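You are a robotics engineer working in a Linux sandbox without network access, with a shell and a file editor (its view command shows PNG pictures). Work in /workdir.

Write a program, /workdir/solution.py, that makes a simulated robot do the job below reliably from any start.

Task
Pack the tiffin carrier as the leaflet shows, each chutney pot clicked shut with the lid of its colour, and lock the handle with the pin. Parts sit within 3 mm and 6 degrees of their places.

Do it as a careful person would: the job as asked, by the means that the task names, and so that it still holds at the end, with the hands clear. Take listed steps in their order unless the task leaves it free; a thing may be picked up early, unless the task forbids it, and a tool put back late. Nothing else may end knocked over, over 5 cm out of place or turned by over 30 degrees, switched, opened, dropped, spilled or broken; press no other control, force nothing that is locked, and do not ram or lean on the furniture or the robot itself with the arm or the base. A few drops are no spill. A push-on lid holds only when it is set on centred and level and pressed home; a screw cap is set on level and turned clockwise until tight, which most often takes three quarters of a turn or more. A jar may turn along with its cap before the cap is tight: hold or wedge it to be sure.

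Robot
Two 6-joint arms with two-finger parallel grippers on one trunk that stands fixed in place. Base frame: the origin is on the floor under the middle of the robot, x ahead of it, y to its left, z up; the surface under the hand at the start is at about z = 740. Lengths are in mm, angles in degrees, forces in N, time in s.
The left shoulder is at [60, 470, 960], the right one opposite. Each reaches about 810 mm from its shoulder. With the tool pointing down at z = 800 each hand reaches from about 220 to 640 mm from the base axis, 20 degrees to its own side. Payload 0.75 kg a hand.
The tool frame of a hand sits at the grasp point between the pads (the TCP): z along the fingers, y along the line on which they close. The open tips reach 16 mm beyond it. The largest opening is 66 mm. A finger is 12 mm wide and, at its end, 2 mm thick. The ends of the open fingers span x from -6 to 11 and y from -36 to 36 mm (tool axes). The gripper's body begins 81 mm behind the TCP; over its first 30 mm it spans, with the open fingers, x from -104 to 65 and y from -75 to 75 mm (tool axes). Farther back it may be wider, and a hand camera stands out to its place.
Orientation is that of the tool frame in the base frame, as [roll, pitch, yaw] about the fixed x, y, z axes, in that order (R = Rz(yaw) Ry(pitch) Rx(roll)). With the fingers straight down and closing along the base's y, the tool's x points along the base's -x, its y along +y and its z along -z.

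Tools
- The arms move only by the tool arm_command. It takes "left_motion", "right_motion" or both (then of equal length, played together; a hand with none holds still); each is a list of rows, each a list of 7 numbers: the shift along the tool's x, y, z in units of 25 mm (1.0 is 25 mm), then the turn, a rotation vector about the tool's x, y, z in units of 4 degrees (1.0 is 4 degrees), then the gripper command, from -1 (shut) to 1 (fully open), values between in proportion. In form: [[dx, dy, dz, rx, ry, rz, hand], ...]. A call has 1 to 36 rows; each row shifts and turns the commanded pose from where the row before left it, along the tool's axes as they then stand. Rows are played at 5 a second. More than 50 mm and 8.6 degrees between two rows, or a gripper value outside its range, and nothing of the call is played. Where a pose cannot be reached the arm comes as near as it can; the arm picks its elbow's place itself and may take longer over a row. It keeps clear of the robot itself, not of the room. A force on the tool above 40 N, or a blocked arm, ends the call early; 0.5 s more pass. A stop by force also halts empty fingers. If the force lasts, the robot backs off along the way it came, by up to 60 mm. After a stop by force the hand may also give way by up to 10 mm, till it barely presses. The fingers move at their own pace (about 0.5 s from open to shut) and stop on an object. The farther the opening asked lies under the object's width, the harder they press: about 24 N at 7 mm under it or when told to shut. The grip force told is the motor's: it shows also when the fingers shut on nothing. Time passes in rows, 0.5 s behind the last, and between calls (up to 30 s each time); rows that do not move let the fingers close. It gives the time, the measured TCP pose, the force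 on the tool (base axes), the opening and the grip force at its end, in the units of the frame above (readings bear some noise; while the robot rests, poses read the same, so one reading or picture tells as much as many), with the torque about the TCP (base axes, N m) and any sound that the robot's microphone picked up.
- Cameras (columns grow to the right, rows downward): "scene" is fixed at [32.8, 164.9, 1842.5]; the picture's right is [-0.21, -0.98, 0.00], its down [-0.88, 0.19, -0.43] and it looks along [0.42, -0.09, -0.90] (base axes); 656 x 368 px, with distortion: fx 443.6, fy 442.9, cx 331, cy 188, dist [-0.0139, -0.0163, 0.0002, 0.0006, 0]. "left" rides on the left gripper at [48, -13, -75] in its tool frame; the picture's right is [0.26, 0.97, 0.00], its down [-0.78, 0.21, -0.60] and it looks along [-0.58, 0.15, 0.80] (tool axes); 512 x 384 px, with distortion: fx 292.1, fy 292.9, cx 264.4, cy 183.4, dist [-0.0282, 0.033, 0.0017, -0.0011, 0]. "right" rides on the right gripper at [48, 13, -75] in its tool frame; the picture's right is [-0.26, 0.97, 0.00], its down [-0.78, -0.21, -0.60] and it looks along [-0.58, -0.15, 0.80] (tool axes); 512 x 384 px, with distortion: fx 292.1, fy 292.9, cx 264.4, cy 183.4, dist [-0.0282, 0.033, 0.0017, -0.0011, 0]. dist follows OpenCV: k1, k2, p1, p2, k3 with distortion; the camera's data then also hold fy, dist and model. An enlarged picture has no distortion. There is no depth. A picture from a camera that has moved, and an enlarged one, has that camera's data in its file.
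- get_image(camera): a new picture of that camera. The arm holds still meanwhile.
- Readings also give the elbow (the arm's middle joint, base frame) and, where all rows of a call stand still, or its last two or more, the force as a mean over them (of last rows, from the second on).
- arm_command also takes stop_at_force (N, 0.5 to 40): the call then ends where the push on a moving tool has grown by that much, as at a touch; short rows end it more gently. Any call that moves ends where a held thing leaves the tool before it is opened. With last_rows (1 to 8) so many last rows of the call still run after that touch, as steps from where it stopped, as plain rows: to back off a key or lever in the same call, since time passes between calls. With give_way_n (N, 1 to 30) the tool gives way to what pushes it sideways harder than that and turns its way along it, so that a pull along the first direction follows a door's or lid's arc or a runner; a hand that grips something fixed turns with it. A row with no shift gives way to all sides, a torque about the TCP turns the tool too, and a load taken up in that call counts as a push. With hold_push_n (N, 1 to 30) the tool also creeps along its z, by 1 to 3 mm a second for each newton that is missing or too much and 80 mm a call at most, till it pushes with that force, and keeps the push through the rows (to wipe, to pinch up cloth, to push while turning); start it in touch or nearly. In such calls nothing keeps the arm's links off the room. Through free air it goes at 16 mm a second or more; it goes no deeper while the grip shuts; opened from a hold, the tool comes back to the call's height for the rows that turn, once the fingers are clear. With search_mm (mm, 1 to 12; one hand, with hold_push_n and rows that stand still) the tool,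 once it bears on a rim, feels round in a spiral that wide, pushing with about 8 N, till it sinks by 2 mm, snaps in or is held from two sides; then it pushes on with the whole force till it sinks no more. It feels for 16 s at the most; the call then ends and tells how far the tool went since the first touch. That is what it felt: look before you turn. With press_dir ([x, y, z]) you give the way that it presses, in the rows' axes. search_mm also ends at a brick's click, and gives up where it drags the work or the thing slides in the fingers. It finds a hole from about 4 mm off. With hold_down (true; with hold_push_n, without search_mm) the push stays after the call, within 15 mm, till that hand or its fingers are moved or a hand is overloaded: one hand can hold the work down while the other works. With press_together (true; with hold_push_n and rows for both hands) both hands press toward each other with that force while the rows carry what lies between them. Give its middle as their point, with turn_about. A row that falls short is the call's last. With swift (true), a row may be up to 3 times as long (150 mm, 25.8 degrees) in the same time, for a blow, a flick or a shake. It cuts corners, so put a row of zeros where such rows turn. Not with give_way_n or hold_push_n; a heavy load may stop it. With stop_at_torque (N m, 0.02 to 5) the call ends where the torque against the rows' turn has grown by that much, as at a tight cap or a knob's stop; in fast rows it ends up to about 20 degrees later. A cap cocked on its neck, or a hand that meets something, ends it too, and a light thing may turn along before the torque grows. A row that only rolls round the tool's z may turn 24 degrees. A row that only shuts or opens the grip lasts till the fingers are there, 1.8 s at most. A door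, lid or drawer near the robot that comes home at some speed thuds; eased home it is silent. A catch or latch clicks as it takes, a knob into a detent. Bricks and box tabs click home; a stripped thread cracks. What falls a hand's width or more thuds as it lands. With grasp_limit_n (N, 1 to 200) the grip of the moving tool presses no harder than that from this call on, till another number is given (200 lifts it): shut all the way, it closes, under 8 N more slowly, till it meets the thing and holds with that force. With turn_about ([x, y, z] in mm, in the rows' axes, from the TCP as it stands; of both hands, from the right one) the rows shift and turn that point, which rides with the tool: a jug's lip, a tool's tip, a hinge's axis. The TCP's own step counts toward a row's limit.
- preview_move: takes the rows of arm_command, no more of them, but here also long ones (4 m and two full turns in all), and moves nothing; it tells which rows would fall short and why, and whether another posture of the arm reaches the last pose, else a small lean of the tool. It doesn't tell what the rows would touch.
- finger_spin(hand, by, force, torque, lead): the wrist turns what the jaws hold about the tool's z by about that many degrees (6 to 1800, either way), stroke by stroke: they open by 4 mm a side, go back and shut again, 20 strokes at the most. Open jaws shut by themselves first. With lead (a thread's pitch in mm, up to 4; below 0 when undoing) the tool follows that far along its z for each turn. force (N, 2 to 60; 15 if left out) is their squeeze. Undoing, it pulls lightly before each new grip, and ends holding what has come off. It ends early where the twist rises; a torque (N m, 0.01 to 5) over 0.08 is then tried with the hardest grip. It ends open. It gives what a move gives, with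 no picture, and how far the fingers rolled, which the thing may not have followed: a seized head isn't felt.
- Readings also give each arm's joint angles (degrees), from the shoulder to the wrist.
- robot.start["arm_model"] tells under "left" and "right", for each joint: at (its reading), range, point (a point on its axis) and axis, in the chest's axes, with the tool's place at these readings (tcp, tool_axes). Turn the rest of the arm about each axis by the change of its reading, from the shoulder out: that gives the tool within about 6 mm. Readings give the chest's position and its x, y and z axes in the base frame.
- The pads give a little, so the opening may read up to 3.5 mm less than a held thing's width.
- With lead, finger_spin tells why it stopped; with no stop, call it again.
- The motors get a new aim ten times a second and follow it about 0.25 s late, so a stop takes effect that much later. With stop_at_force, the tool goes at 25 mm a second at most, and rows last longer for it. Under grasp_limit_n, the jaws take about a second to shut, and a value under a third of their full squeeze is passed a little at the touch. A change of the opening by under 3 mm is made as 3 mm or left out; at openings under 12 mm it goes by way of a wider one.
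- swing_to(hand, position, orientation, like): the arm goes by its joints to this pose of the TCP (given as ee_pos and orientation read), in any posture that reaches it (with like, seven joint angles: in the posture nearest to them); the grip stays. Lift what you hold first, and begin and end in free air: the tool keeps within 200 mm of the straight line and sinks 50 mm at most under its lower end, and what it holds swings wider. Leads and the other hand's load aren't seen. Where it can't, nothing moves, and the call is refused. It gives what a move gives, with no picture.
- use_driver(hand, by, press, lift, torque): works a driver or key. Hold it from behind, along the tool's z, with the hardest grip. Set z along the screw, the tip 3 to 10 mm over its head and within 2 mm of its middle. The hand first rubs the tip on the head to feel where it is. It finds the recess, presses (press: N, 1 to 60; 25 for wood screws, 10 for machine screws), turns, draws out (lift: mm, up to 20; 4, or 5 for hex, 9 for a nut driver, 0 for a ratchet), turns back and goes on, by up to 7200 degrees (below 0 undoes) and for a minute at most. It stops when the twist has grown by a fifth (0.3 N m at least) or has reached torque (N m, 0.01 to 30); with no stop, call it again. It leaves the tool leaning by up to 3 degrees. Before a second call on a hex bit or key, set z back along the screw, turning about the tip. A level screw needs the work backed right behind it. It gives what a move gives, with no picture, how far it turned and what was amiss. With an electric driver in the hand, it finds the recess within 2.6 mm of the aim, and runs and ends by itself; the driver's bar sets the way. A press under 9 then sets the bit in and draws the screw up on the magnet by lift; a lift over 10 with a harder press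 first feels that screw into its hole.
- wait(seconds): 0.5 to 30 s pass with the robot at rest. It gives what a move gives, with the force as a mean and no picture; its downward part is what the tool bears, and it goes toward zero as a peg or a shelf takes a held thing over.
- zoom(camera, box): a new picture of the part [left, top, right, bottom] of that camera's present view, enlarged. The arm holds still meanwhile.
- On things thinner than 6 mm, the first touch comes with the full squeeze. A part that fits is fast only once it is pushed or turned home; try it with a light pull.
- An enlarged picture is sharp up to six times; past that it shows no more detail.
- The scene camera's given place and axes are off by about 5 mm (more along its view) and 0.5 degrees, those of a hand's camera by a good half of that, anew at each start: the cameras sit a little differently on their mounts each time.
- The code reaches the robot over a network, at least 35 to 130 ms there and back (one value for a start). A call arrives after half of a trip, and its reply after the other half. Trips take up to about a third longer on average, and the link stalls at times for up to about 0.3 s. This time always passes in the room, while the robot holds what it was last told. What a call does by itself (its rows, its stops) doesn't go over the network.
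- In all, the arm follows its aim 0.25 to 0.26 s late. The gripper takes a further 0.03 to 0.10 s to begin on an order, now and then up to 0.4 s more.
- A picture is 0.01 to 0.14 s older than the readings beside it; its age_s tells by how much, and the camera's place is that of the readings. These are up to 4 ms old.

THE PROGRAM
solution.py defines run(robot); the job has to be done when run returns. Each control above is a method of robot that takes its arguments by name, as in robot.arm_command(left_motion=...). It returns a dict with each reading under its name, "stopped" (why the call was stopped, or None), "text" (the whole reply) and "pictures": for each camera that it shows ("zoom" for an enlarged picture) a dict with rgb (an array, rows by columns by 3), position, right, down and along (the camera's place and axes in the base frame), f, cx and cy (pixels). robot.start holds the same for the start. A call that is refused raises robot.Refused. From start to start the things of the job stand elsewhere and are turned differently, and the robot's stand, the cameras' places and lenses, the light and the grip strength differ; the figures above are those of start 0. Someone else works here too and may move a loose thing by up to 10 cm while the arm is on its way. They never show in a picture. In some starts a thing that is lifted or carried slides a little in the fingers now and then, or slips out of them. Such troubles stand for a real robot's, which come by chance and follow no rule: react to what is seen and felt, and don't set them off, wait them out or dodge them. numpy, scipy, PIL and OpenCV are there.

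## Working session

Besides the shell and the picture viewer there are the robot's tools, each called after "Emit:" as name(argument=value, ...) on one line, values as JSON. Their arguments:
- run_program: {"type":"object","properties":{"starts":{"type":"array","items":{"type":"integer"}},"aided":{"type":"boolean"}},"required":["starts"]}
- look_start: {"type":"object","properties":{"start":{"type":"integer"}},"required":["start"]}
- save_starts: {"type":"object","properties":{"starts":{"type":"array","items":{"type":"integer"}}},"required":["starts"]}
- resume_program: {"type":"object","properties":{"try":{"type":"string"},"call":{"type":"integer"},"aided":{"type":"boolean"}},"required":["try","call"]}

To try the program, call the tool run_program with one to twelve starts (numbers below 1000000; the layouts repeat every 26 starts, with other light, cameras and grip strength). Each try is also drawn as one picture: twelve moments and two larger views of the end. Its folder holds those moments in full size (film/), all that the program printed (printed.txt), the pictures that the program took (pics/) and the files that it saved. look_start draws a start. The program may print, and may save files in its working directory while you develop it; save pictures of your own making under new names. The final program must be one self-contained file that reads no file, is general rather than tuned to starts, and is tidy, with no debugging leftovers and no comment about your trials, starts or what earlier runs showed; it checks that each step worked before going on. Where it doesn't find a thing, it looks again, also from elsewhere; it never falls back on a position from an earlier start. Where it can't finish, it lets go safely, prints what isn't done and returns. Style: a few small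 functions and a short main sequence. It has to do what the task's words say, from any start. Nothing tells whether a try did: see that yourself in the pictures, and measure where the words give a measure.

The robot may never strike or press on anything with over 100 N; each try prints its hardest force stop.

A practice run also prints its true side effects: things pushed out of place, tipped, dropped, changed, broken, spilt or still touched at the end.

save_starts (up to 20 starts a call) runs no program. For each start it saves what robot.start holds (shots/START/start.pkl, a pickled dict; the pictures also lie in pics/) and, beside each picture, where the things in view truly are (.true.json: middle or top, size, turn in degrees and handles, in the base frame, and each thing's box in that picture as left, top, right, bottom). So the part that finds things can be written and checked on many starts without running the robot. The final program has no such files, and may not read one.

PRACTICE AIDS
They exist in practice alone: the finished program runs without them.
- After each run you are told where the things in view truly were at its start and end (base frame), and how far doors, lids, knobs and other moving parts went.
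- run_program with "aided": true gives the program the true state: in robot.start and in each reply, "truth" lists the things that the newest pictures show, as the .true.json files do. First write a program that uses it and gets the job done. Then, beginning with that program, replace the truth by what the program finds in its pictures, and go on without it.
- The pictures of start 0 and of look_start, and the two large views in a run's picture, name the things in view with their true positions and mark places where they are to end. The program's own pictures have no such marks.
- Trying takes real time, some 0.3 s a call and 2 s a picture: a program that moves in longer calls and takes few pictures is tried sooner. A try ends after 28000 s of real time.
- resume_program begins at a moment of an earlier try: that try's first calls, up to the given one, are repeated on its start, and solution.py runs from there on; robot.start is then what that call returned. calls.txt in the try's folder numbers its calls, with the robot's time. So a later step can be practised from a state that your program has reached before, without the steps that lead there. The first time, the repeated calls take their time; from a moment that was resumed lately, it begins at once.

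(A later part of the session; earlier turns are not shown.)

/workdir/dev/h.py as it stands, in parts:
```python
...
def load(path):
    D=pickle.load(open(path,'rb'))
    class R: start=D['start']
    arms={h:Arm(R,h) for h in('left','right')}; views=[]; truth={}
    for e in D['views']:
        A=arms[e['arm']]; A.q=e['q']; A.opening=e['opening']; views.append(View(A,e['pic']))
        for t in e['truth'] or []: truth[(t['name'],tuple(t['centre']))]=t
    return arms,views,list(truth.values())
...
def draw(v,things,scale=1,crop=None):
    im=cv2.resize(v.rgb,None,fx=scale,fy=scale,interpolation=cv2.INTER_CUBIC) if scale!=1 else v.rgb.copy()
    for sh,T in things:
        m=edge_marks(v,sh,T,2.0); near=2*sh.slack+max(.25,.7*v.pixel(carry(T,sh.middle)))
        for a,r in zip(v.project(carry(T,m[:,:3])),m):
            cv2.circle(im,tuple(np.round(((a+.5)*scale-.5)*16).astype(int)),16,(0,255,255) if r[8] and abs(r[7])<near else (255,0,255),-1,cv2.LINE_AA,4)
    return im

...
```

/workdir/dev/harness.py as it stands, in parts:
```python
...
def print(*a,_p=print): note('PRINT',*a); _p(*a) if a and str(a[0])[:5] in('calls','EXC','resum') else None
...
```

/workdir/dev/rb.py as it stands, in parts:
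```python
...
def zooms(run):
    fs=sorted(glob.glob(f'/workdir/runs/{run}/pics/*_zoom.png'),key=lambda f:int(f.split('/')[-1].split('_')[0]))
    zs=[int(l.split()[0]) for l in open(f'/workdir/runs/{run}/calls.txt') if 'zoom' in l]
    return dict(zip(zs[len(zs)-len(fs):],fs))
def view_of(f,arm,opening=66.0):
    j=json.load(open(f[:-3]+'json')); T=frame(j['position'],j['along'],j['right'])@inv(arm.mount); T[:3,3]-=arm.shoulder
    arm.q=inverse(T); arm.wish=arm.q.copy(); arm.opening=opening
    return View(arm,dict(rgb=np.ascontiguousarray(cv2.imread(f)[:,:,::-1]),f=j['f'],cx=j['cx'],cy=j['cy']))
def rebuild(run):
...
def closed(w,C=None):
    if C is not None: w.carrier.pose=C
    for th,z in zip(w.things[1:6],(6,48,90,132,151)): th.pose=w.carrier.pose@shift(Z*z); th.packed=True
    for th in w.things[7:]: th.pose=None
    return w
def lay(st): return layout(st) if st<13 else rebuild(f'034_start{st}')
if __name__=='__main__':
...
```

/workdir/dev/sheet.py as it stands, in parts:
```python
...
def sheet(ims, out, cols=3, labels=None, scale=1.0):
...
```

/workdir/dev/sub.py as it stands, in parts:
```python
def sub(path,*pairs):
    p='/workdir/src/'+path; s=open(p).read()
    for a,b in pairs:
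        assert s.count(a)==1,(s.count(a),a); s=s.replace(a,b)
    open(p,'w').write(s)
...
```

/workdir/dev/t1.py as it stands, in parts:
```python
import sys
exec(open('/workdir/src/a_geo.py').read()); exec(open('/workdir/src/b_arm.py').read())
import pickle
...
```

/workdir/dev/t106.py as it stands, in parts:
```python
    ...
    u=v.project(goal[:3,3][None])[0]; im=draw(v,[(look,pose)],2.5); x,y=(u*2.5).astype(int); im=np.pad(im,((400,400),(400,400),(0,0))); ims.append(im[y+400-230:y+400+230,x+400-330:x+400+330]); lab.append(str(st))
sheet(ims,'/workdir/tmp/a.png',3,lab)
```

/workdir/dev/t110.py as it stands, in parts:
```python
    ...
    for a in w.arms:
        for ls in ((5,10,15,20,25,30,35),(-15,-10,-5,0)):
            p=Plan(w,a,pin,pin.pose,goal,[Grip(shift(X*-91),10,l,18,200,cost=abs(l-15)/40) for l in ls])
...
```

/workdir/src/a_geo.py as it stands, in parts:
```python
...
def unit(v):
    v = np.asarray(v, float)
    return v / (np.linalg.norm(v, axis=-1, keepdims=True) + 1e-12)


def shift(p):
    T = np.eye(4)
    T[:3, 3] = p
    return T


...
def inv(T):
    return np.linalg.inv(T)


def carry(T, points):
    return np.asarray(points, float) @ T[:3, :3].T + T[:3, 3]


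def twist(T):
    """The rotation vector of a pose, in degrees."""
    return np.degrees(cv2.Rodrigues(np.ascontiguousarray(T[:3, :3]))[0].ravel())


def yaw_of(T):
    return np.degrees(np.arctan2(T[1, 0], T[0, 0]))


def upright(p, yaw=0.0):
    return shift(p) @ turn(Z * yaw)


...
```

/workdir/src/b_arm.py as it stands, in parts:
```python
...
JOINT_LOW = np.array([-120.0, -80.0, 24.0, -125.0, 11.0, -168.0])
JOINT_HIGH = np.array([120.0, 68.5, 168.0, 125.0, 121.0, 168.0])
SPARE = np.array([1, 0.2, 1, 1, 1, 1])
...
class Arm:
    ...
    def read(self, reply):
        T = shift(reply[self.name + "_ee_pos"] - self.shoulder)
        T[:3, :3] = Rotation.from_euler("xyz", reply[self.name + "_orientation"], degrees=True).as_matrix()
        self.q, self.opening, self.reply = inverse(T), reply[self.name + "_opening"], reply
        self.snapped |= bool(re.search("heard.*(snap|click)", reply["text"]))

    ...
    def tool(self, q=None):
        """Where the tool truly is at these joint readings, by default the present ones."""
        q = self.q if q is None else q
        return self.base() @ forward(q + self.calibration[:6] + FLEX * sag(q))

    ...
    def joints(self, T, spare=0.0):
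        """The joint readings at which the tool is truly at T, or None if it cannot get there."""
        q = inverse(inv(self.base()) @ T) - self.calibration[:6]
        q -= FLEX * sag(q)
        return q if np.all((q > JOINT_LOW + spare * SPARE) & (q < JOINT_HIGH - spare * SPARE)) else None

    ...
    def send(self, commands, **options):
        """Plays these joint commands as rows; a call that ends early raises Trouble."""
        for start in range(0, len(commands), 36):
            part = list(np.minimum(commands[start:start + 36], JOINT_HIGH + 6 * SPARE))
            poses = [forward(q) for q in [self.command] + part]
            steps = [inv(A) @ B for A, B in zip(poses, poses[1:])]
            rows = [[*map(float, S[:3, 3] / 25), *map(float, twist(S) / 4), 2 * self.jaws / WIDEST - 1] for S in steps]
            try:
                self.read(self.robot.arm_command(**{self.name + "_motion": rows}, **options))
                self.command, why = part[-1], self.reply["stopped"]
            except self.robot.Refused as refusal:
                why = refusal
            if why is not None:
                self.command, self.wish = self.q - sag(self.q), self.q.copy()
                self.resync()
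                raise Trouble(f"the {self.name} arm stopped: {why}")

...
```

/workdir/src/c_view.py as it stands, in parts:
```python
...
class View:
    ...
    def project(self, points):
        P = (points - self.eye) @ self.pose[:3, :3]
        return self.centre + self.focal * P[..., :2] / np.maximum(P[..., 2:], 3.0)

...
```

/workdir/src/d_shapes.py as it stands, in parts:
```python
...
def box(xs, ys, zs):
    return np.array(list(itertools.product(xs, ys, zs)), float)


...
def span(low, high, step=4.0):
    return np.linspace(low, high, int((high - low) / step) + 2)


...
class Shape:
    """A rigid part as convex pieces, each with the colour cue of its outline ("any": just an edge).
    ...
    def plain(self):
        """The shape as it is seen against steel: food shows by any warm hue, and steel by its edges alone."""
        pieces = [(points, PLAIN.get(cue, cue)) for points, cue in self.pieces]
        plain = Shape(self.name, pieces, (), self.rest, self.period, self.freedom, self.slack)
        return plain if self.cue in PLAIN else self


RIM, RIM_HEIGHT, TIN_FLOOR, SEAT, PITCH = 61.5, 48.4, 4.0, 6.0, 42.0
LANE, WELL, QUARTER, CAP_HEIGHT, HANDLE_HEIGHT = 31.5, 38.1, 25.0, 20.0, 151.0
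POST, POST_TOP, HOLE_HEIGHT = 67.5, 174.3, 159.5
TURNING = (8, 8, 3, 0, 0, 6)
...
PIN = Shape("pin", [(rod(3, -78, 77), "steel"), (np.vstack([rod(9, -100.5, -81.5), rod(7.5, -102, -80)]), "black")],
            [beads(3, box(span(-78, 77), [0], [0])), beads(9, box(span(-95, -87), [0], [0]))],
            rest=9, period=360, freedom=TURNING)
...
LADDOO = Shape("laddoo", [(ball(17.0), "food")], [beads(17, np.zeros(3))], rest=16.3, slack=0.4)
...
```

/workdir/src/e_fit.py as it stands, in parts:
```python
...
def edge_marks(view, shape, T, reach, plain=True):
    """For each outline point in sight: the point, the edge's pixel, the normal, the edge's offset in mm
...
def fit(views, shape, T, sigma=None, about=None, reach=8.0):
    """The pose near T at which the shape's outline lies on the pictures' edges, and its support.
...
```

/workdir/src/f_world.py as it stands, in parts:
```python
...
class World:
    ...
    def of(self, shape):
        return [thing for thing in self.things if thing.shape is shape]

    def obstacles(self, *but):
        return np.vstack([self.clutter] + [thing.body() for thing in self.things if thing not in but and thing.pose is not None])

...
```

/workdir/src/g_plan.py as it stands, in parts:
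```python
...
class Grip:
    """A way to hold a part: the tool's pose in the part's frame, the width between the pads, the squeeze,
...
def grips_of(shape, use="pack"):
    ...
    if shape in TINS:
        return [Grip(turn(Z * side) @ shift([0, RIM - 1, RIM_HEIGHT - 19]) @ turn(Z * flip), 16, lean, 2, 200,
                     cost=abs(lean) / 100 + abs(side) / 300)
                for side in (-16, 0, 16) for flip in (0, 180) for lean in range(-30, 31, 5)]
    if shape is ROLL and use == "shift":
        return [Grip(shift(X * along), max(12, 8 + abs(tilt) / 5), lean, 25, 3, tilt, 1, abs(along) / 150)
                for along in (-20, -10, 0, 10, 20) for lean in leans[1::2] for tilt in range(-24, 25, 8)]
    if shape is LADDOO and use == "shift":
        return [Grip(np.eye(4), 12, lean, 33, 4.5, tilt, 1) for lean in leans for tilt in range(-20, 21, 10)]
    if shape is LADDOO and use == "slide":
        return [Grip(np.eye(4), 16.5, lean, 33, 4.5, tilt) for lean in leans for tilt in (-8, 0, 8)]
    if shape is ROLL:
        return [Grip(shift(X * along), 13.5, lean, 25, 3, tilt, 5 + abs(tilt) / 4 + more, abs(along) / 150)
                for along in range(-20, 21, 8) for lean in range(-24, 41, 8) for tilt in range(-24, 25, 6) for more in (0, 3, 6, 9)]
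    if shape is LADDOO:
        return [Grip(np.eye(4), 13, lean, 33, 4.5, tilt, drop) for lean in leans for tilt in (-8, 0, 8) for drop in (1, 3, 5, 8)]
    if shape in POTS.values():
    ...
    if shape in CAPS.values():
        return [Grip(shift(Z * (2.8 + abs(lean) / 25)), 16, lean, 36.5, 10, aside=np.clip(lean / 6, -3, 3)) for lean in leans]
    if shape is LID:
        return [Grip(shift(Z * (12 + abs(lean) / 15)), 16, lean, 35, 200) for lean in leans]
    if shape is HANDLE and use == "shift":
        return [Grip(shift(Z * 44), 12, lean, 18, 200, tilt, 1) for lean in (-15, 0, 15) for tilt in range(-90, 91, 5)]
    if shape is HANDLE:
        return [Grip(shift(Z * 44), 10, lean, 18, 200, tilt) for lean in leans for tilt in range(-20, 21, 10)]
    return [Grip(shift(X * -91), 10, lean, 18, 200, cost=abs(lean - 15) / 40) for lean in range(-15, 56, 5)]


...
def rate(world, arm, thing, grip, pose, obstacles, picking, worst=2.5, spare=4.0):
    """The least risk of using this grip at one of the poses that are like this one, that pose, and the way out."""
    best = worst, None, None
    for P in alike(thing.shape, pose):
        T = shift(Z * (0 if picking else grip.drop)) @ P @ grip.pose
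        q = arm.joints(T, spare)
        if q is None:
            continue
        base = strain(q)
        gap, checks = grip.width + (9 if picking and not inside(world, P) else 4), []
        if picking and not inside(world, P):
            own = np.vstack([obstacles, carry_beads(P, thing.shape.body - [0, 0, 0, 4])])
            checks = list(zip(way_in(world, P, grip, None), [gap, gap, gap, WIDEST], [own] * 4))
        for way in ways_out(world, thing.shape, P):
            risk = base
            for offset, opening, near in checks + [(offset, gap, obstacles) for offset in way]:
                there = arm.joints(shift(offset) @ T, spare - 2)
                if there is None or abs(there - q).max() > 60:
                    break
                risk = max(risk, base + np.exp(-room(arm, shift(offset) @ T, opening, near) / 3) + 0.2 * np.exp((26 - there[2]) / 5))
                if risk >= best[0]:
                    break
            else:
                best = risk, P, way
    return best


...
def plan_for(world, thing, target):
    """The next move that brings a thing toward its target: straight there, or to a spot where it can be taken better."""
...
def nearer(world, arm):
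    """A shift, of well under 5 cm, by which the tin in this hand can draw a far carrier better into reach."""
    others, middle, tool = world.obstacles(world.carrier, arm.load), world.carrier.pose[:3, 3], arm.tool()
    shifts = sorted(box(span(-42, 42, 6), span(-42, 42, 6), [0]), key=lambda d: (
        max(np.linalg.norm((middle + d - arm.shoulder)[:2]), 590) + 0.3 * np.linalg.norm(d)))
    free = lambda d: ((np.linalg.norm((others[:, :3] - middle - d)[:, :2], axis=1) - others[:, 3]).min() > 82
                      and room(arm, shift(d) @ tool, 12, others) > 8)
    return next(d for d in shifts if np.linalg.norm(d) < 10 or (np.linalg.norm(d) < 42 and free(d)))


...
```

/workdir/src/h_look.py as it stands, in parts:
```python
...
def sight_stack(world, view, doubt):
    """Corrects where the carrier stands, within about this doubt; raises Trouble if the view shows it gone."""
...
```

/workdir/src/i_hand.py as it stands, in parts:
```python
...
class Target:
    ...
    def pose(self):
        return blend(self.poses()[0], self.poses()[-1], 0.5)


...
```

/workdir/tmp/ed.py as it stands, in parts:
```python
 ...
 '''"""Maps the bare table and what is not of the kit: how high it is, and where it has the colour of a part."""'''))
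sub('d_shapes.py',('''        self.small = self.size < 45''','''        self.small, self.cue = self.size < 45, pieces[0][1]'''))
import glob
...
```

```bash
cd /workdir; grep -H "PLAN pin\|thread_pin" runs/03[0-3]*/printed.txt runs/02[5-9]*/printed.txt | cut -c1-230 | tail -50; ls runs | tail -32 | tr '\n' ' '
```

```text
030_start110 030_start114 031_start104 031_start105 031_start109 031_start114 032_start130 032_start131 032_start132 032_start133 032_start134 032_start135 032_start136 032_start137 032_start138 032_start139 033_start130 033_start133 033_start135 033_start136 033_start137 033_start138 034_start13 034_start14 034_start15 034_start16 034_start17 034_start18 034_start19 034_start20 034_start21 034_start22 
```

```bash
cd /workdir; ls runs/032_start138 runs/033_start138 | head -40; grep -a "pin" runs/032_start138/printed.txt | head; grep -a "RESULT\|PLAN" runs/033_start138/printed.txt | head; cat dev/harness.py
```

```text
runs/032_start138:
calls.txt
ck_0069.pkl
ck_0082.pkl
ck_0105.pkl
ck_0120.pkl
ck_0145.pkl
ck_0162.pkl
ck_0177.pkl
ck_0202.pkl
ck_0223.pkl
ck_0239.pkl
ck_0264.pkl
ck_0282.pkl
ck_0296.pkl
ck_0319.pkl
ck_0332.pkl
ck_0348.pkl
ck_0363.pkl
ck_0378.pkl
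ck_0394.pkl
ck_0413.pkl
ck_0428.pkl
ck_0462.pkl
ck_0477.pkl
ck_0512.pkl
ck_0530.pkl
ck_0555.pkl
ck_0587.pkl
ck_0602.pkl
ck_0663.pkl
ck_0677.pkl
ck_0696.pkl
ck_0714.pkl
ck_0730.pkl
ck_0747.pkl
ck_0763.pkl
ck_0778.pkl
ck_0802.pkl
ck_0817.pkl

# ================================================================ DEV
import pickle, time, os
np.set_printoptions(suppress=True, precision=1, linewidth=200)
LOG=dict(fits=[],moves=[],notes=[])
class Count:
    def __init__(s,r): s.r=r; s.n=0; s.start=r.start; s.Refused=r.Refused; s.last=r.start
    def __getattr__(s,k):
        f=getattr(s.r,k)
        def g(**kw):
            s.n+=1; out=f(**kw)
            if 'time_s' in out and 'left_ee_pos' in out: s.last=out
            for l in out['text'].split('\n'):
                if any(a in l.lower() for a in ('heard',)): note('  SOUND',l[:150],[k for k in out if 'sound' in k])
            return out
        return g
def note(*a):
    t=' '.join(f'{x:.2f}' if isinstance(x,float) else str(x) for x in a); LOG['notes'].append(f'[{ROBOT.n+BASE_CALL}] '+t)
def state(w):
    k=lambda t: None if t is None else w.things.index(t)
    return dict(tints=[a.tint for a in w.arms],cal=[a.calibration for a in w.arms],things=[(t.pose,t.packed) for t in w.things],clutter=w.clutter,ground=w.ground,homes=[t.home for t in w.things],
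      arms=[dict(wish=a.wish,command=a.command,bias=a.bias,jaws=a.jaws,hold=a.hold,way=a.way,plan=None if a.plan is None else dict(source=a.plan.source,way=a.plan.way,grip=a.plan.grip.__dict__),load=k(a.load)) for a in w.arms])
def restore(w,s):
    for a,c,d in zip(w.arms,s['cal'],s['arms']):
        a.calibration=c; a.__dict__.update(d); a.load=None if d['load'] is None else w.things[d['load']]
        if d['plan']: a.plan=Plan.__new__(Plan); a.plan.__dict__.update(d['plan']); a.plan.arm=a; a.plan.grip=Grip.__new__(Grip); a.plan.grip.__dict__.update(d['plan']['grip'])
    for t,(p,k) in zip(w.things,s['things']): t.pose,t.packed=p,k
    w.clutter,w.ground=s['clutter'],s['ground']
    for a,t in zip(w.arms,s.get('tints',[])): a.tint=t
    for t,h in zip(w.things,s.get('homes',[])): t.home=h
def checkpoint(w,tag):
    s=state(w); s['tag']=tag; s['call']=ROBOT.n+BASE_CALL; s['key']=key(ROBOT.last)
    pickle.dump(s,open(f'ck_{ROBOT.n+BASE_CALL:04d}.pkl','wb')); note('checkpoint',tag,'t',ROBOT.last.get('time_s'))
def key(r): return np.r_[r['left_ee_pos'],r['right_ee_pos'],r['time_s']] if 'left_ee_pos' in r else np.zeros(7)
def resumed(w):
    global BASE_CALL
    if ROBOT.start['time_s']<1: return None
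    import glob
    best=min(((np.abs(s['key']-key(ROBOT.start)).sum(),f) for f in sorted(glob.glob('/workdir/runs/*/ck_*.pkl'))[-1500:] for s in [pickle.load(open(f,'rb'))]),key=lambda p:p[0])
    s=pickle.load(open(best[1],'rb')); restore(w,s); BASE_CALL=s['call']; print('resumed',s['tag'],round(best[0],1)); return s['tag']
BASE_CALL=0; WATCH=[False]
def packview(w):
    if not hasattr(w,'jpg'): w.jpg=cv2.imencode('.jpg',w.rgb,[cv2.IMWRITE_JPEG_QUALITY,96,cv2.IMWRITE_JPEG_SAMPLING_FACTOR,cv2.IMWRITE_JPEG_SAMPLING_FACTOR_444])[1]
    return {k:v for k,v in w.__dict__.items() if k not in('arm','smooth','clear','rgb')}|dict(tint=w.arm.tint.copy(),clear=cv2.imencode('.png',np.uint8(w.clear>0.5))[1],side=w.arm.side,tool=w.arm.tool(w.q))
_look=Arm.look
def look(self,*a):
    v=_look(self,*a); packview(v); return v
Arm.look=look
_fit=fit
def fit(views,shape,T,sigma=None,about=None,reach=8.0):
    out=_fit(views,shape,T,sigma,about,reach)
    if WATCH[0] and len(views)<=3 and sigma is not None:
        LOG['fits'].append(dict(n=ROBOT.n+BASE_CALL,views=[packview(w) for w in views],name=shape.name,pieces=shape.pieces,slack=shape.slack,T0=T,T=out[0],share=out[1],sigma=sigma,about=about))
        A=T if about is None else about; d=inv(A)@out[0]@inv(T)@A
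        note(f'  fit#{len(LOG["fits"])-1}',shape.name,'hand' if about is not None else '',out[1],(out[0]-T)[:3,3] if about is None else d[:3,3],twist(d))
    return out
_follow=Arm.follow
def follow(self,path,dither=0.0,**o):
    try: _follow(self,path,dither,**o)
    finally: LOG['moves'].append(dict(n=ROBOT.n+BASE_CALL,side=self.side,wish=self.wish,q=self.q,cmd=self.command,bias=self.bias,rows=len(path),dither=float(np.max(dither)),miss=self.miss(),load=self.load.name if self.load else None,force=self.reply[self.name+'_contact_force'],torque=self.reply[self.name+'_wrist_torque']))
Arm.follow=follow
_jaws=Arm.set_jaws
def set_jaws(self,opening,force=200.0):
    m=self.miss(); _jaws(self,opening,force); note('  jaws',float(opening),'->',float(self.opening),'F',float(self.reply[self.name+'_finger_force']),'miss',m,self.miss())
Arm.set_jaws=set_jaws
def truth_of(name):
    return [t for t in (ROBOT.last.get('truth') or []) if name.replace('-',' ').split()[0] in t['name']]
def dump():
    pickle.dump(LOG,open('log.pkl','wb')); open('notes.txt','w').write('\n'.join(LOG['notes'])+'\n')
def print(*a,_p=print): note('PRINT',*a); _p(*a) if a and str(a[0])[:5] in('calls','EXC','resum') else None
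def run(robot):
    global ROBOT
    ROBOT=Count(robot); w=World(ROBOT); t=time.time()
    try: experiment(w,resumed(w))
    except Exception as e:
        import traceback; print('EXC',e if isinstance(e,Trouble) else traceback.format_exc()[-500:])
    finally: dump(); print(f'calls {ROBOT.n} real {time.time()-t:.0f} cpu {time.process_time():.0f}')
```

```bash
cd /workdir; grep -aH "PLAN pin\|thread_pin" runs/03[0-3]*/notes.txt runs/02[5-9]*/notes.txt | cut -c1-200 | sed 's/runs.//; s/.notes.txt//' | tail -48; grep -a "RESULT\|PLAN pin" runs/033_start138/notes.txt
```

```text
025_start10:[952] PLAN pin left 0.57 l0 t0 d0 [340.5 247.8 763.4] -> [519.6 237.3 899.6]
025_start11:[1083] PLAN pin right 0.18 l15 t0 d0 [373.  128.5 763.8] -> [544.8 152.2 899.6]
025_start12:[1063] PLAN pin right 0.19 l15 t0 d0 [360.8 120.7 764.6] -> [538.3 135.8 899. ]
025_start3:[1412] PLAN pin right 0.22 l15 t0 d0 [290.  172.5 763.6] -> [486.9 182.6 899.8]
025_start4:[1294] PLAN pin right 0.17 l15 t0 d0 [352.2  63.  763.9] -> [523.2 100.8 899.3]
025_start5:[1065] PLAN pin right 0.16 l15 t0 d0 [311.2 127.6 763.8] -> [502.2 127.9 899.2]
025_start5:[1242] PLAN pin right 0.20 l15 t0 d0 [ 418.2 -261.2  763.9] -> [502.4 127.7 899. ]
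025_start5:[1270] PLAN pin right 0.20 l15 t0 d0 [ 385.5 -136.9  764. ] -> [502.5 127.5 898.9]
026_start5:[512] PLAN pin right 0.12 l15 t0 d0 [311.4 128.  763.9] -> [502.2 125.9 900.1]
027_start31:[451] PLAN pin right 0.12 l15 t0 d0 [311.2 127.7 763.9] -> [502.4 127.3 900. ]
027_start37:[417] PLAN pin right 0.15 l15 t0 d0 [373.2 128.7 764. ] -> [537.5 153.5 899. ]
028_start26:[291] PLAN pin right 0.14 l15 t0 d0 [353.3  73.1 764. ] -> [517.1  94.4 898.8]
028_start28:[256] PLAN pin right 0.13 l15 t0 d0 [300.9  80.3 763.8] -> [486.4  75.6 899.1]
028_start30:[300] PLAN pin right 0.13 l15 t0 d0 [352.5  63.  764.5] -> [523.5  99.3 899.4]
028_start33:[605] PLAN pin right 0.12 l15 t0 d0 [304.8 115.1 764. ] -> [479.8 122.7 902. ]
028_start35:[240] PLAN pin right 0.14 l15 t0 d0 [314.8 126.1 764.9] -> [507.9 108.7 899.7]
028_start57:[274] PLAN pin right 0.16 l15 t0 d0 [311.4 127.2 764.2] -> [502.8 126.7 899.2]
028_start63:[402] PLAN pin right 0.17 l15 t0 d0 [373.1 129.  763.7] -> [545.2 154.  899.5]
029_start78:[1103] PLAN pin right 0.14 l15 t0 d0 [353.5  72.4 764.1] -> [518.1  98.2 898.9]
029_start78:[1148]   thread_pin 2 yaw 87.00 [[0.2, -0.0, 0.5], [0.4, -0.1, -0.5], [0.3, 0.5, -1.3], [0.2, -0.0, -1.6], [0.6, -0.0, -2.8], [0.2, -0.3, -2.3], [0.1, -0.0, -2.0], [0.9, -0.
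029_start79:[898] PLAN pin right 0.22 l15 t0 d0 [327.3 170.8 764.1] -> [512.1 185.9 899.2]
029_start79:[935]   thread_pin 0 yaw 89.66 [[1.6, -1.0, 3.6], [0.1, -0.5, 1.4], [0.2, -0.3, 1.4], [0.2, -0.4, 1.3], [0.9, 0.3, 0.5], [0.4, 0.1, 0.3], [0.2, -0.0, 0.6], [0.0, -0.2, 0.2],
029_start79:[952]   thread_pin 0 yaw 89.48 [[0.7, -0.1, -0.3], [1.6, -0.1, 1.0], [-0.6, -0.4, 0.0], [0.5, -0.8, -0.1], [1.1, 0.9, 0.1], [0.7, 0.7, 0.4], [-0.1, 0.4, 0.3], [4.0, 3.4, -0.
029_start79:[978]   thread_pin 1 yaw 88.57 [[-0.0, -0.4, -0.2], [-0.1, 0.9, -0.7], [1.0, 1.0, -0.6], [1.2, 1.0, -0.4], [1.2, 0.7, -1.1], [1.1, 1.3, -1.3], [0.4, 0.1, -0.2], [1.4, 0.4, 0
029_start79:[1000]   thread_pin 1 yaw 90.77 [[0.7, 0.5, 1.4], [-0.2, 0.4, -0.3], [-0.5, 0.2, -1.5], [0.6, 0.2, -1.9], [0.2, -0.3, -1.7], [0.3, -0.5, -0.6], [0.2, 0.5, -0.6], [0.3, 0.4, 
029_start79:[1023]   thread_pin 2 yaw 91.56 [[0.1, 0.1, 0.0], [-0.0, 0.3, -0.9], [0.3, 0.2, 0.2], [0.4, 0.7, -1.7], [0.4, 0.7, -0.9], [0.6, 0.9, -0.5], [0.6, 0.7, 0.2], [0.3, 0.0, -0.1]
029_start80:[1143] PLAN pin right 0.13 l15 t0 d0 [300.9  80.6 764.2] -> [485.2  77.4 899.9]
029_start80:[1170]   thread_pin 0 yaw 86.79 [[0.2, 0.8, -1.1], [1.0, -0.9, 3.4], [-0.0, 0.3, 1.1], [0.8, -0.6, 1.8], [0.5, 0.9, -0.2], [12.5, 5.2, 4.0]]
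029_start80:[1213]   thread_pin 1 yaw 88.13 [[0.4, 0.1, -0.1], [0.1, 0.3, -0.8], [0.6, -0.4, -1.1], [0.5, -0.1, -1.3], [-0.6, -0.1, -3.3], [0.1, -0.8, -3.4], [-0.6, 0.1, -2.3], [-0.1, -
029_start80:[1249]   thread_pin 1 yaw 88.03 [[-0.9, 0.4, -2.7], [-0.4, 0.0, 0.2], [0.3, 0.5, 1.0], [1.8, 0.2, -0.6], [0.9, 0.8, -0.0], [1.8, 0.8, -0.6], [-0.1, 0.7, -0.4], [-0.1, 0.7, -
029_start80:[1277]   thread_pin 0 yaw 88.58 [[2.0, 1.2, 4.7], [2.9, 0.7, 4.1], [-0.1, 1.7, -1.3], [2.4, 0.7, 2.2], [0.8, 0.2, 1.4], [1.2, 0.5, 2.4], [0.6, 1.2, 1.2], [0.2, 0.8, 0.5], [5
029_start80:[1332] PLAN pin right 0.13 l15 t0 d0 [301.7  83.1 763.4] -> [486.9  76.9 900.1]
029_start80:[1370]   thread_pin 2 yaw 90.02 [[-0.7, 0.3, 0.3], [-1.3, 0.4, -2.1], [0.3, 0.0, -0.2], [-1.3, 0.4, -1.6], [-0.3, 0.6, -2.4], [-0.1, 1.0, -1.6], [-0.7, -0.7, -0.5], [-0.6, 0
029_start81:[894] PLAN pin right 0.19 l15 t0 d0 [289.8 172.7 764. ] -> [481.1 181.1 898.7]
029_start81:[933]   thread_pin 2 yaw 92.89 [[0.3, 0.6, 0.1], [-0.4, -0.4, 1.9], [-0.5, 0.8, 0.1], [-1.3, 0.4, 0.6], [0.3, 0.3, -2.3], [-1.1, -0.9, -1.1], [-0.3, 1.0, -1.3], [1.0, 0.0, -
029_start81:[960] PLAN pin right 0.20 l15 t0 d0 [472.8 168.1 898.4] -> [481.1 181.2 898.6]
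029_start81:[1239] PLAN pin left 1.01 l-5 t0 d0 [549.5 734.6 761.6] -> [480.9 181.1 898.8]
029_start81:[1517] PLAN pin left 1.01 l-5 t0 d0 [549.  732.6 762.2] -> [480.7 181.1 898.7]
029_start82:[1226] PLAN pin right 0.15 l15 t0 d0 [352.7  62.6 764. ] -> [527.8  99.6 899.9]
029_start82:[1266]   thread_pin 2 yaw 92.45 [[-0.1, -0.3, -0.3], [1.2, -0.1, -0.2], [0.9, 0.6, -1.9], [0.7, 0.3, -2.6], [0.1, -0.2, -1.9], [0.4, -0.6, -0.7], [-0.4, -0.1, -1.9], [0.6, -
029_start87:[1188] PLAN pin right 0.14 l15 t0 d0 [314.7 125.9 765. ] -> [506.5 109.5 899.3]
029_start87:[1220]   thread_pin 0 yaw 83.08 [[-0.5, 1.3, -0.8], [1.7, 0.5, 1.5], [-0.2, 0.5, 0.9], [1.3, 0.8, 1.5], [-0.5, -0.4, 1.3], [-0.6, -0.2, -1.0], [-0.1, -0.2, -0.4], [5.3, 4.6,
029_start87:[1250] PLAN pin right 0.14 l15 t0 d0 [315.6 127.6 762.3] -> [506.9 109.7 899.3]
029_start87:[1278]   thread_pin 0 yaw 83.13 [[0.2, 2.1, -1.1], [0.8, 0.2, 2.9], [0.2, 1.2, 0.6], [0.4, 0.0, -0.2], [5.4, 5.2, 0.2]]
029_start87:[1312]   thread_pin 0 yaw 83.08 [[0.2, 1.9, 1.9], [-0.6, 0.7, 1.4], [-0.0, 1.6, 0.6], [0.5, 1.9, 0.1], [0.5, -0.5, 1.3], [0.6, 1.0, -0.2], [0.9, -0.6, 0.8], [0.7, -0.2, -0.0
029_start87:[1341]   thread_pin 2 yaw 83.14 [[-0.1, 0.7, 0.1], [0.2, -0.3, -0.3], [-1.0, -0.4, -0.3], [-0.7, -0.3, -2.6], [-0.6, -0.6, -0.3], [-0.9, 0.4, -1.8], [-1.3, -0.6, -1.5], [-0.
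029_start90:[1383] PLAN pin right 0.21 l15 t0 d0 [360.8 120.8 764.9] -> [540.6 134.9 899.4]
029_start90:[1427]   thread_pin 2 yaw 93.06 [[0.6, -0.4, 0.2], [-1.2, -0.3, 1.3], [-0.0, -0.5, -1.6], [0.5, -0.8, -1.5], [1.5, -0.6, -1.7], [-0.4, -0.1, 0.6], [0.0, -1.0, -1.5], [-1.5, 
[324] RESULT 0 154 5.64
```

```bash
cd /workdir; cat > dev/t111.py <<'E'
import pickle,glob,numpy as np
np.set_printoptions(precision=1,suppress=True,linewidth=200)
R=[]
for f in sorted(glob.glob('runs/03[0-2]*/log.pkl')+glob.glob('runs/029*/log.pkl')):
    for m in pickle.load(open(f,'rb'))['moves']:
        if m['wish'][1]>66.5 and m['dither']: R.append((m['wish'][1],m['q'][1],m['cmd'][1],*m['miss'],f.split('/')[1],m['n']))
R.sort(); print(len(R))
for r in R[-14:]: print(np.array(r[:6]),r[6:])
print(max(r[1] for r in R))
s=pickle.load(open('shots/0/start.pkl','rb')); print([j['range'] for j in s['arm_model']['right']['joints']] if 'joints' in s['arm_model']['right'] else s['arm_model']['right'])
E
python3 dev/t111.py
```

```text
21
[66.9 66.7 65.4 -0.2  0.   0.9] ('029_start81', 419)
[66.9 66.8 65.8  0.   1.  -0.6] ('032_start137', 953)
[66.9 66.9 65.6  0.2 -0.2 -0.4] ('029_start90', 548)
[67.  67.  65.8  0.2  0.4 -0.4] ('029_start79', 463)
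[67.  66.9 65.7  0.5  1.5 -3.4] ('032_start136', 353)
[67.1 66.8 65.8 -0.1 -2.6 -5.6] ('029_start90', 546)
[67.2 67.2 65.9  0.1 -0.6 -1.1] ('029_start90', 549)
[67.3 66.6 65.7 -1.1  1.3 -8. ] ('032_start130', 392)
[67.5 67.6 66.1  0.6 -1.4 -0.4] ('029_start90', 547)
[67.7 67.5 66.4 -0.8  0.7 -3.6] ('029_start88', 121)
[67.9 67.3 66.6 -0.7  3.5 -8.9] ('029_start88', 122)
[68.3 68.1 66.8 -0.1 -0.3  0.6] ('032_start134', 1122)
[68.4 67.7 66.7 -2.   0.1 -5.4] ('029_start88', 193)
[68.7 68.  67.   0.2  1.  -2.1] ('029_start88', 194)
68.14641226317538
{'at': [43.1, 17.09, 0.0, 82.01, 0.03, 81.76, 42.81], 'range': [[-175.0, 175.0], [-104.0, 70.0], [0.0, 0.0], [2.0, 178.0], [-175.0, 175.0], [-105.0, 126.0], [-175.0, 175.0]], 'point': [[60.0, -470.0, -48.1], [60.0, -470.0, 0.0], [60.0, -470.0, 0.0], [165.9, -370.9, 269.3], [310.1, -236.0, 237.6], [382.2, -168.5, 221.8], [381.0, -169.5, 117.1]], 'axis': [[0.0, 0.0, 1.0], [-0.6833, 0.7302, 0.0], [0.0, 0.0, 0.0], [-0.6833, 0.7302, 0.0], [0.721, 0.6747, -0.1581], [-0.6832, 0.7302, 0.0005], [-0.0113, -0.0099, -0.9999]], 'slides': [False, False, False, False, False, False, False], 'tcp': [380.0, -170.5, 22.1], 'tool_axes': [[-0.9999, -0.0041, 0.0105], [-0.0042, 0.9999, -0.0099], [-0.0105, -0.0099, -0.9999]]}
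```

```bash
cd /workdir; cat > dev/p40.py <<'E'
exec(open('/workdir/dev/sub.py').read())
sub('b_arm.py' if 'JOINT_HIGH = ' in open('/workdir/src/b_arm.py').read() else 'a_geo.py',
 ("[120.0, 68.5, 168.0,","[120.0, 69.3, 168.0,"),
 ("JOINT_HIGH + 6 * SPARE","JOINT_HIGH + 2 * SPARE"))
sub('g_plan.py',
 ("return [Grip(np.eye(4), 12, lean, 33, 4.5, tilt, 1) for lean in leans for tilt in range(-20, 21, 10)]",
  "return [Grip(np.eye(4), pad, lean, 33, 4.5, tilt, 1, (pad - 12) / 10)\n                for pad in (12, 15, 18) for lean in leans for tilt in range(-20, 21, 10) if pad == 12 or lean > 40]"),
 ("for lean in range(-15, 56, 5)]","for lean in range(5, 36, 5)]"),
 ("abs(there - q).max() > 60:","abs(there - q).max() > (100 if thing.shape is PIN else 60):"),
 ("""    others, middle, tool = world.obstacles(world.carrier, arm.load), world.carrier.pose[:3, 3], arm.tool()
    shifts = sorted(box(span(-42, 42, 6), span(-42, 42, 6), [0]), key=lambda d: (
        max(np.linalg.norm((middle + d - arm.shoulder)[:2]), 590) + 0.3 * np.linalg.norm(d)))
""","""    others, middle, tool = world.obstacles(world.carrier, arm.load), world.carrier.pose[:3, 3], arm.tool()
    needs = (middle - arm.shoulder, 590), (carry(world.carrier.pose, PIN_HEAD) - world.helper.shoulder, 730)
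    shifts = sorted(box(span(-42, 42, 6), span(-42, 42, 6), [0]), key=lambda d: (
        sum(max(np.linalg.norm((way + d)[:2]), easy) for way, easy in needs) + 0.3 * np.linalg.norm(d)))
"""),
 ("return [Grip(shift(X * -91), 10, lean","return [Grip(shift(PIN_HEAD), 10, lean"),
 ("draw a far carrier better into reach.","draw a far carrier better into both arms' reach."))
sub('d_shapes.py',("POST, POST_TOP, HOLE_HEIGHT = 67.5, 174.3, 159.5","POST, POST_TOP, HOLE_HEIGHT, PIN_HEAD = 67.5, 174.3, 159.5, -91 * X"))
E
python3 dev/p40.py; sed -i 's/for ls in ((5,10,15,20,25,30,35),(-15,-10,-5,0)):/for ls in ((5,10,15,20,25,30,35),):/' dev/t110.py; python3 dev/t110.py
cat > dev/t112.py <<'E'
exec(open('/workdir/dev/rb.py').read().split('\nif __name__')[0])
w=lay(22); lad=max(w.of(LADDOO),key=lambda t:min(np.linalg.norm((t.pose[:3,3]-a.shoulder)[:2]) for a in w.arms))
for th,z in zip(w.things[1:4],(6,48,90)): th.pose=w.carrier.pose@shift(Z*z); th.packed=True
P0=lad.pose.copy(); out=unit((P0[:3,3]-w.helper.shoulder)*[1,1,0])
for d in (-10,-5,0,2,4,6,8):
    lad.pose=shift(out*d)@P0; t=time.time()
    p=plan_for(w,lad,w.things[3].pose@shift([25,25,TIN_FLOOR+LADDOO.rest]))
    if p.grip: G=p.grip.pose; print(d,p.arm.name,round(p.risk,2),f'l{np.degrees(np.arcsin(-G[2,0])):.0f} t{np.degrees(np.arcsin(G[2,1])):.0f}',inv(G)[:3,3],p.arm.joints(p.source@G),p.target[:2,3],round(time.time()-t,1))
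    else: print(d,None)
E
python3 dev/t112.py
```

```text
0 [538.  83.] 90 pull [-20.  20.] pin [354.  72.] 90 Rhead 665 ['-', '0.14 l15'] ('green lid', 670)
1 [513. 187.] 88 pull [0. 0.] pin [327. 171.] 79 Rhead 723 ['-', '0.23 l15'] ('green lid', 667)
2 [487.  78.] 88 pull [0. 0.] pin [301.  81.] 84 Rhead 622 ['-', '0.13 l15'] ('red pot', 653)
3 [481. 181.] 93 pull [0. 0.] pin [290. 172.] 88 Rhead 703 ['-', '0.18 l15'] ('cheela roll', 658)
4 [556.  79.] 94 pull [-36.  20.] pin [353.  62.] 94 Rhead 668 ['-', '0.14 l15'] ('red pot', 703)
5 [502. 127.] 85 pull [0. 0.] pin [311. 128.] 77 Rhead 667 ['-', '0.15 l15'] ('laddoo', 693)
6 [477. 144.] 91 pull [0. 0.] pin [305. 123.] 91 Rhead 669 ['-', '0.15 l15'] ('red lid', 649)
7 [478. 115.] 92 pull [0. 0.] pin [304. 116.] 84 Rhead 649 ['-', '0.14 l15'] ('laddoo', 702)
8 [480. 243.] 86 pull [-14. -14.] pin [295. 226.] 94 Rhead 728 ['0.28 l15', '0.51 l20'] ('red lid', 680)
9 [509. 110.] 85 pull [0. 0.] pin [314. 127.] 96 Rhead 658 ['-', '0.14 l15'] ('green lid', 675)
10 [522. 237.] 89 pull [-25. -31.] pin [331. 250.] 89 Rhead 729 ['0.61 l5', '0.56 l25'] ('laddoo', 719)
11 [544. 153.] 89 pull [0. 0.] pin [372. 130.] 94 Rhead 717 ['-', '0.19 l15'] ('green lid', 698)
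12 [539. 135.] 94 pull [0. 0.] pin [361. 121.] 90 Rhead 707 ['-', '0.16 l15'] ('laddoo', 715)
13 [541. 167.] 86 pull [0. 0.] pin [357. 170.] 90 Rhead 724 ['-', '0.23 l15'] ('laddoo', 720)
14 [482.  40.] 90 pull [-8.  8.] pin [292.  54.] 88 Rhead 594 ['-', '0.12 l15'] ('cheela roll', 628)
15 [544. 216.] 96 pull [-20. -36.] pin [351. 228.] 84 Rhead 733 ['-', '0.39 l20'] ('laddoo', 726)
16 [500. 236.] 96 pull [-20. -25.] pin [284. 225.] 90 Rhead 729 ['-', '0.41 l20'] ('green pot', 732)
17 [474.  77.] 93 pull [0. 0.] pin [309.  76.] 91 Rhead 619 ['-', '0.13 l15'] ('cheela roll', 671)
18 [492. 191.] 96 pull [0. 0.] pin [289. 172.] 88 Rhead 721 ['-', '0.19 l15'] ('cheela roll', 712)
19 [490. 139.] 92 pull [0. 0.] pin [300. 111.] 92 Rhead 675 ['-', '0.15 l15'] ('red lid', 658)
20 [501. 136.] 92 pull [0. 0.] pin [310. 123.] 90 Rhead 680 ['-', '0.15 l15'] ('green lid', 676)
21 [472. 196.] 88 pull [0. 0.] pin [285. 169.] 94 Rhead 706 ['-', '0.20 l15'] ('green lid', 700)
22 [556. 234.] 81 pull [-25. -31.] pin [352. 205.] 90 Rhead 740 ['0.44 l10', '0.61 l25'] ('laddoo', 739)
-10 right 0.69 l-44 t-10 [ 2. -0. 12.] [  36.03   67.76   44.84  -10.79   24.   -150.06] [350.  64.] 8.9
-5 right 0.87 l-42 t-20 [ 2. -0. 12.] [  36.4    68.45   44.79  -16.27   21.37 -130.73] [380.  16.] 9.7
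0 right 1.45 l42 t20 [ 2.  0. 18.] [33.45 68.19 43.95 12.92 21.62 13.07] [350.  64.] 10.6
2 right 1.6 l46 t20 [ 2. -0. 18.] [ 31.24  68.33  46.39  43.38  19.04 -23.99] [380.  16.] 10.4
4 right 2.03 l50 t20 [ 2. -0. 18.] [ 38.24  68.25  49.55 -64.53  16.02  97.62] [380.  16.] 10.5
6 None
8 None
```

```bash
cd /workdir; cat > dev/t113.py <<'E'
exec(open('/workdir/dev/rb.py').read().split('\nif __name__')[0])
np.set_printoptions(precision=1)
ims=[];lab=[]
look=Shape("pin",PIN.plain().pieces[::-1],period=360,freedom=TURNING)
for st,d,n in ((13,(0,0,2),None),(14,(-8,6,-2),1045),(17,(0,0,0),None),(19,(-3,-1,-2),None),(20,(0,0,0),None),(21,(-1,0,0),None),(18,(0,0,-1),1145),(16,(2,-3,2),1192)):
    run=f'034_start{st}'; w=rebuild(run); Zs=zooms(run); a=w.packer if st==16 else w.helper
    closed(w,upright(w.carrier.pose[:3,3]+[*d[:2],0],yaw_of(w.carrier.pose)+d[2])); v=view_of(Zs[n or list(Zs)[-1]],a)
    for doubt in (6,2,3): sight_stack(w,v,doubt)
    goal=w.carrier.pose@shift(Z*HOLE_HEIGHT); pose,share=fit([v],look,goal,[4,4,3,3,3,3],reach=7.0)
    off=inv(goal)@pose; print(st,'pin',round(share,2),off[:3,3],twist(off),'head',carry(off,PIN_HEAD),'n',len(edge_marks(v,look,pose,1.0,False)),'eye',carry(inv(goal),v.eye))
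    p3,s3=fit([v],look,goal,[4,1.5,1,0,0.7,0.7],reach=7.0); off=inv(goal)@p3; print('     tight',round(s3,2),off[:3,3],twist(off))
    askew = [upright(-POST * X, swing) @ shift((POST - out) * X) for out in range(0, 61, 12) for swing in range(-8, 9, 4)]
    p2,s2=max((fit([v],look,goal@T,[4,4,3,3,3,3],reach=7.0) for T in askew),key=lambda p:p[1]); off=inv(goal)@p2; print('     askew',round(s2,2),off[:3,3],twist(off))
    u=v.project(goal[:3,3][None])[0]; im=draw(v,[(look,p3)],2.5); x,y=(u*2.5).astype(int); im=np.pad(im,((400,400),(400,400),(0,0))); ims.append(im[y+400-230:y+400+230,x+400-330:x+400+330]); lab.append(str(st))
sheet(ims,'/workdir/tmp/a.png',3,lab)
E
python3 dev/t113.py
```

```text
13 pin 0.92 [ 1.5 -0.2 -1.7] [-0.  -0.9  0.1] head [-89.5  -0.3  -3.2] n 25 eye [-112.5   63.8  208.6]
     tight 1.0 [ 1.1  0.3 -0.3] [ 0.  -0.2 -0.1]
     askew 0.96 [ 1.2 -4.2 -1.4] [-0.1 -0.3 -2.7]
14 pin 1.0 [ 0.2  0.4 -0.5] [-0.  -0.9  0.5] head [-90.7  -0.4  -2. ] n 16 eye [-47.6  26.3 235.5]
     tight 1.0 [ 0.7  0.2 -0.1] [ 0.  -0.   0.2]
     askew 1.0 [ 0.2  0.4 -0.5] [-0.  -0.9  0.5]
17 pin 0.83 [ 1.8 -1.  -1.2] [ 0.1 -0.8  0.2] head [-89.2  -1.3  -2.4] n 24 eye [-52.5   4.8 236.7]
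     tight 0.83 [ 2.2 -1.  -0.2] [-0.  -0.   0.1]
     askew 0.92 [ 1.5  4.6 -0.6] [ 0.1 -0.9  3.8]
19 pin 0.94 [ 2.7  0.2 -0.6] [-0.  -0.3  0.9] head [-88.3  -1.3  -1.1] n 18 eye [-90.6  35.9 228.4]
     tight 1.0 [ 2.5  0.1 -0.1] [-0.   0.1  0.7]
     askew 0.94 [ 2.7  0.2 -0.6] [-0.  -0.3  0.9]
20 pin 1.0 [ 1.2 -0.1 -0.8] [-0.1 -1.4  0.4] head [-89.8  -0.8  -3. ] n 26 eye [-87.2  37.5 224.5]
     tight 1.0 [1.2 0.  0. ] [ 0.  -0.2  0.3]
     askew 1.0 [ 1.2 -0.1 -0.8] [-0.1 -1.4  0.4]
21 pin 1.0 [-1.1 -0.8 -0.8] [ 0.2 -0.2  0.4] head [-92.1  -1.4  -1.1] n 25 eye [-98.8  51.2 214.1]
     tight 1.0 [-1.2 -0.6 -0.1] [-0.   0.   0.3]
     askew 1.0 [-1.1 -0.8 -0.8] [ 0.2 -0.2  0.4]
18 pin 0.0 [-1.2 -0.3 -0.5] [ 0.   0.5 -0.5] head [-92.2   0.6   0.4] n 25 eye [-87.3  71.1 211.3]
     tight 0.0 [-1.3 -0.1 -0. ] [ 0.  -0.  -0.2]
     askew 0.0 [-1.7 -9.  -0. ] [ 0.  -0.1 -8.1]
16 pin 0.36 [ 2.   2.9 -0.5] [ 0.  -0.5 -2. ] head [-89.    6.1  -1.2] n 22 eye [ -2.2  -6.8 239.7]
     tight 0.05 [ 2.9  1.7 -0. ] [ 0.  -0.   0.1]
     askew 0.41 [ 2.2 13.  -0.5] [ 0.  -0.9  4.9]
```

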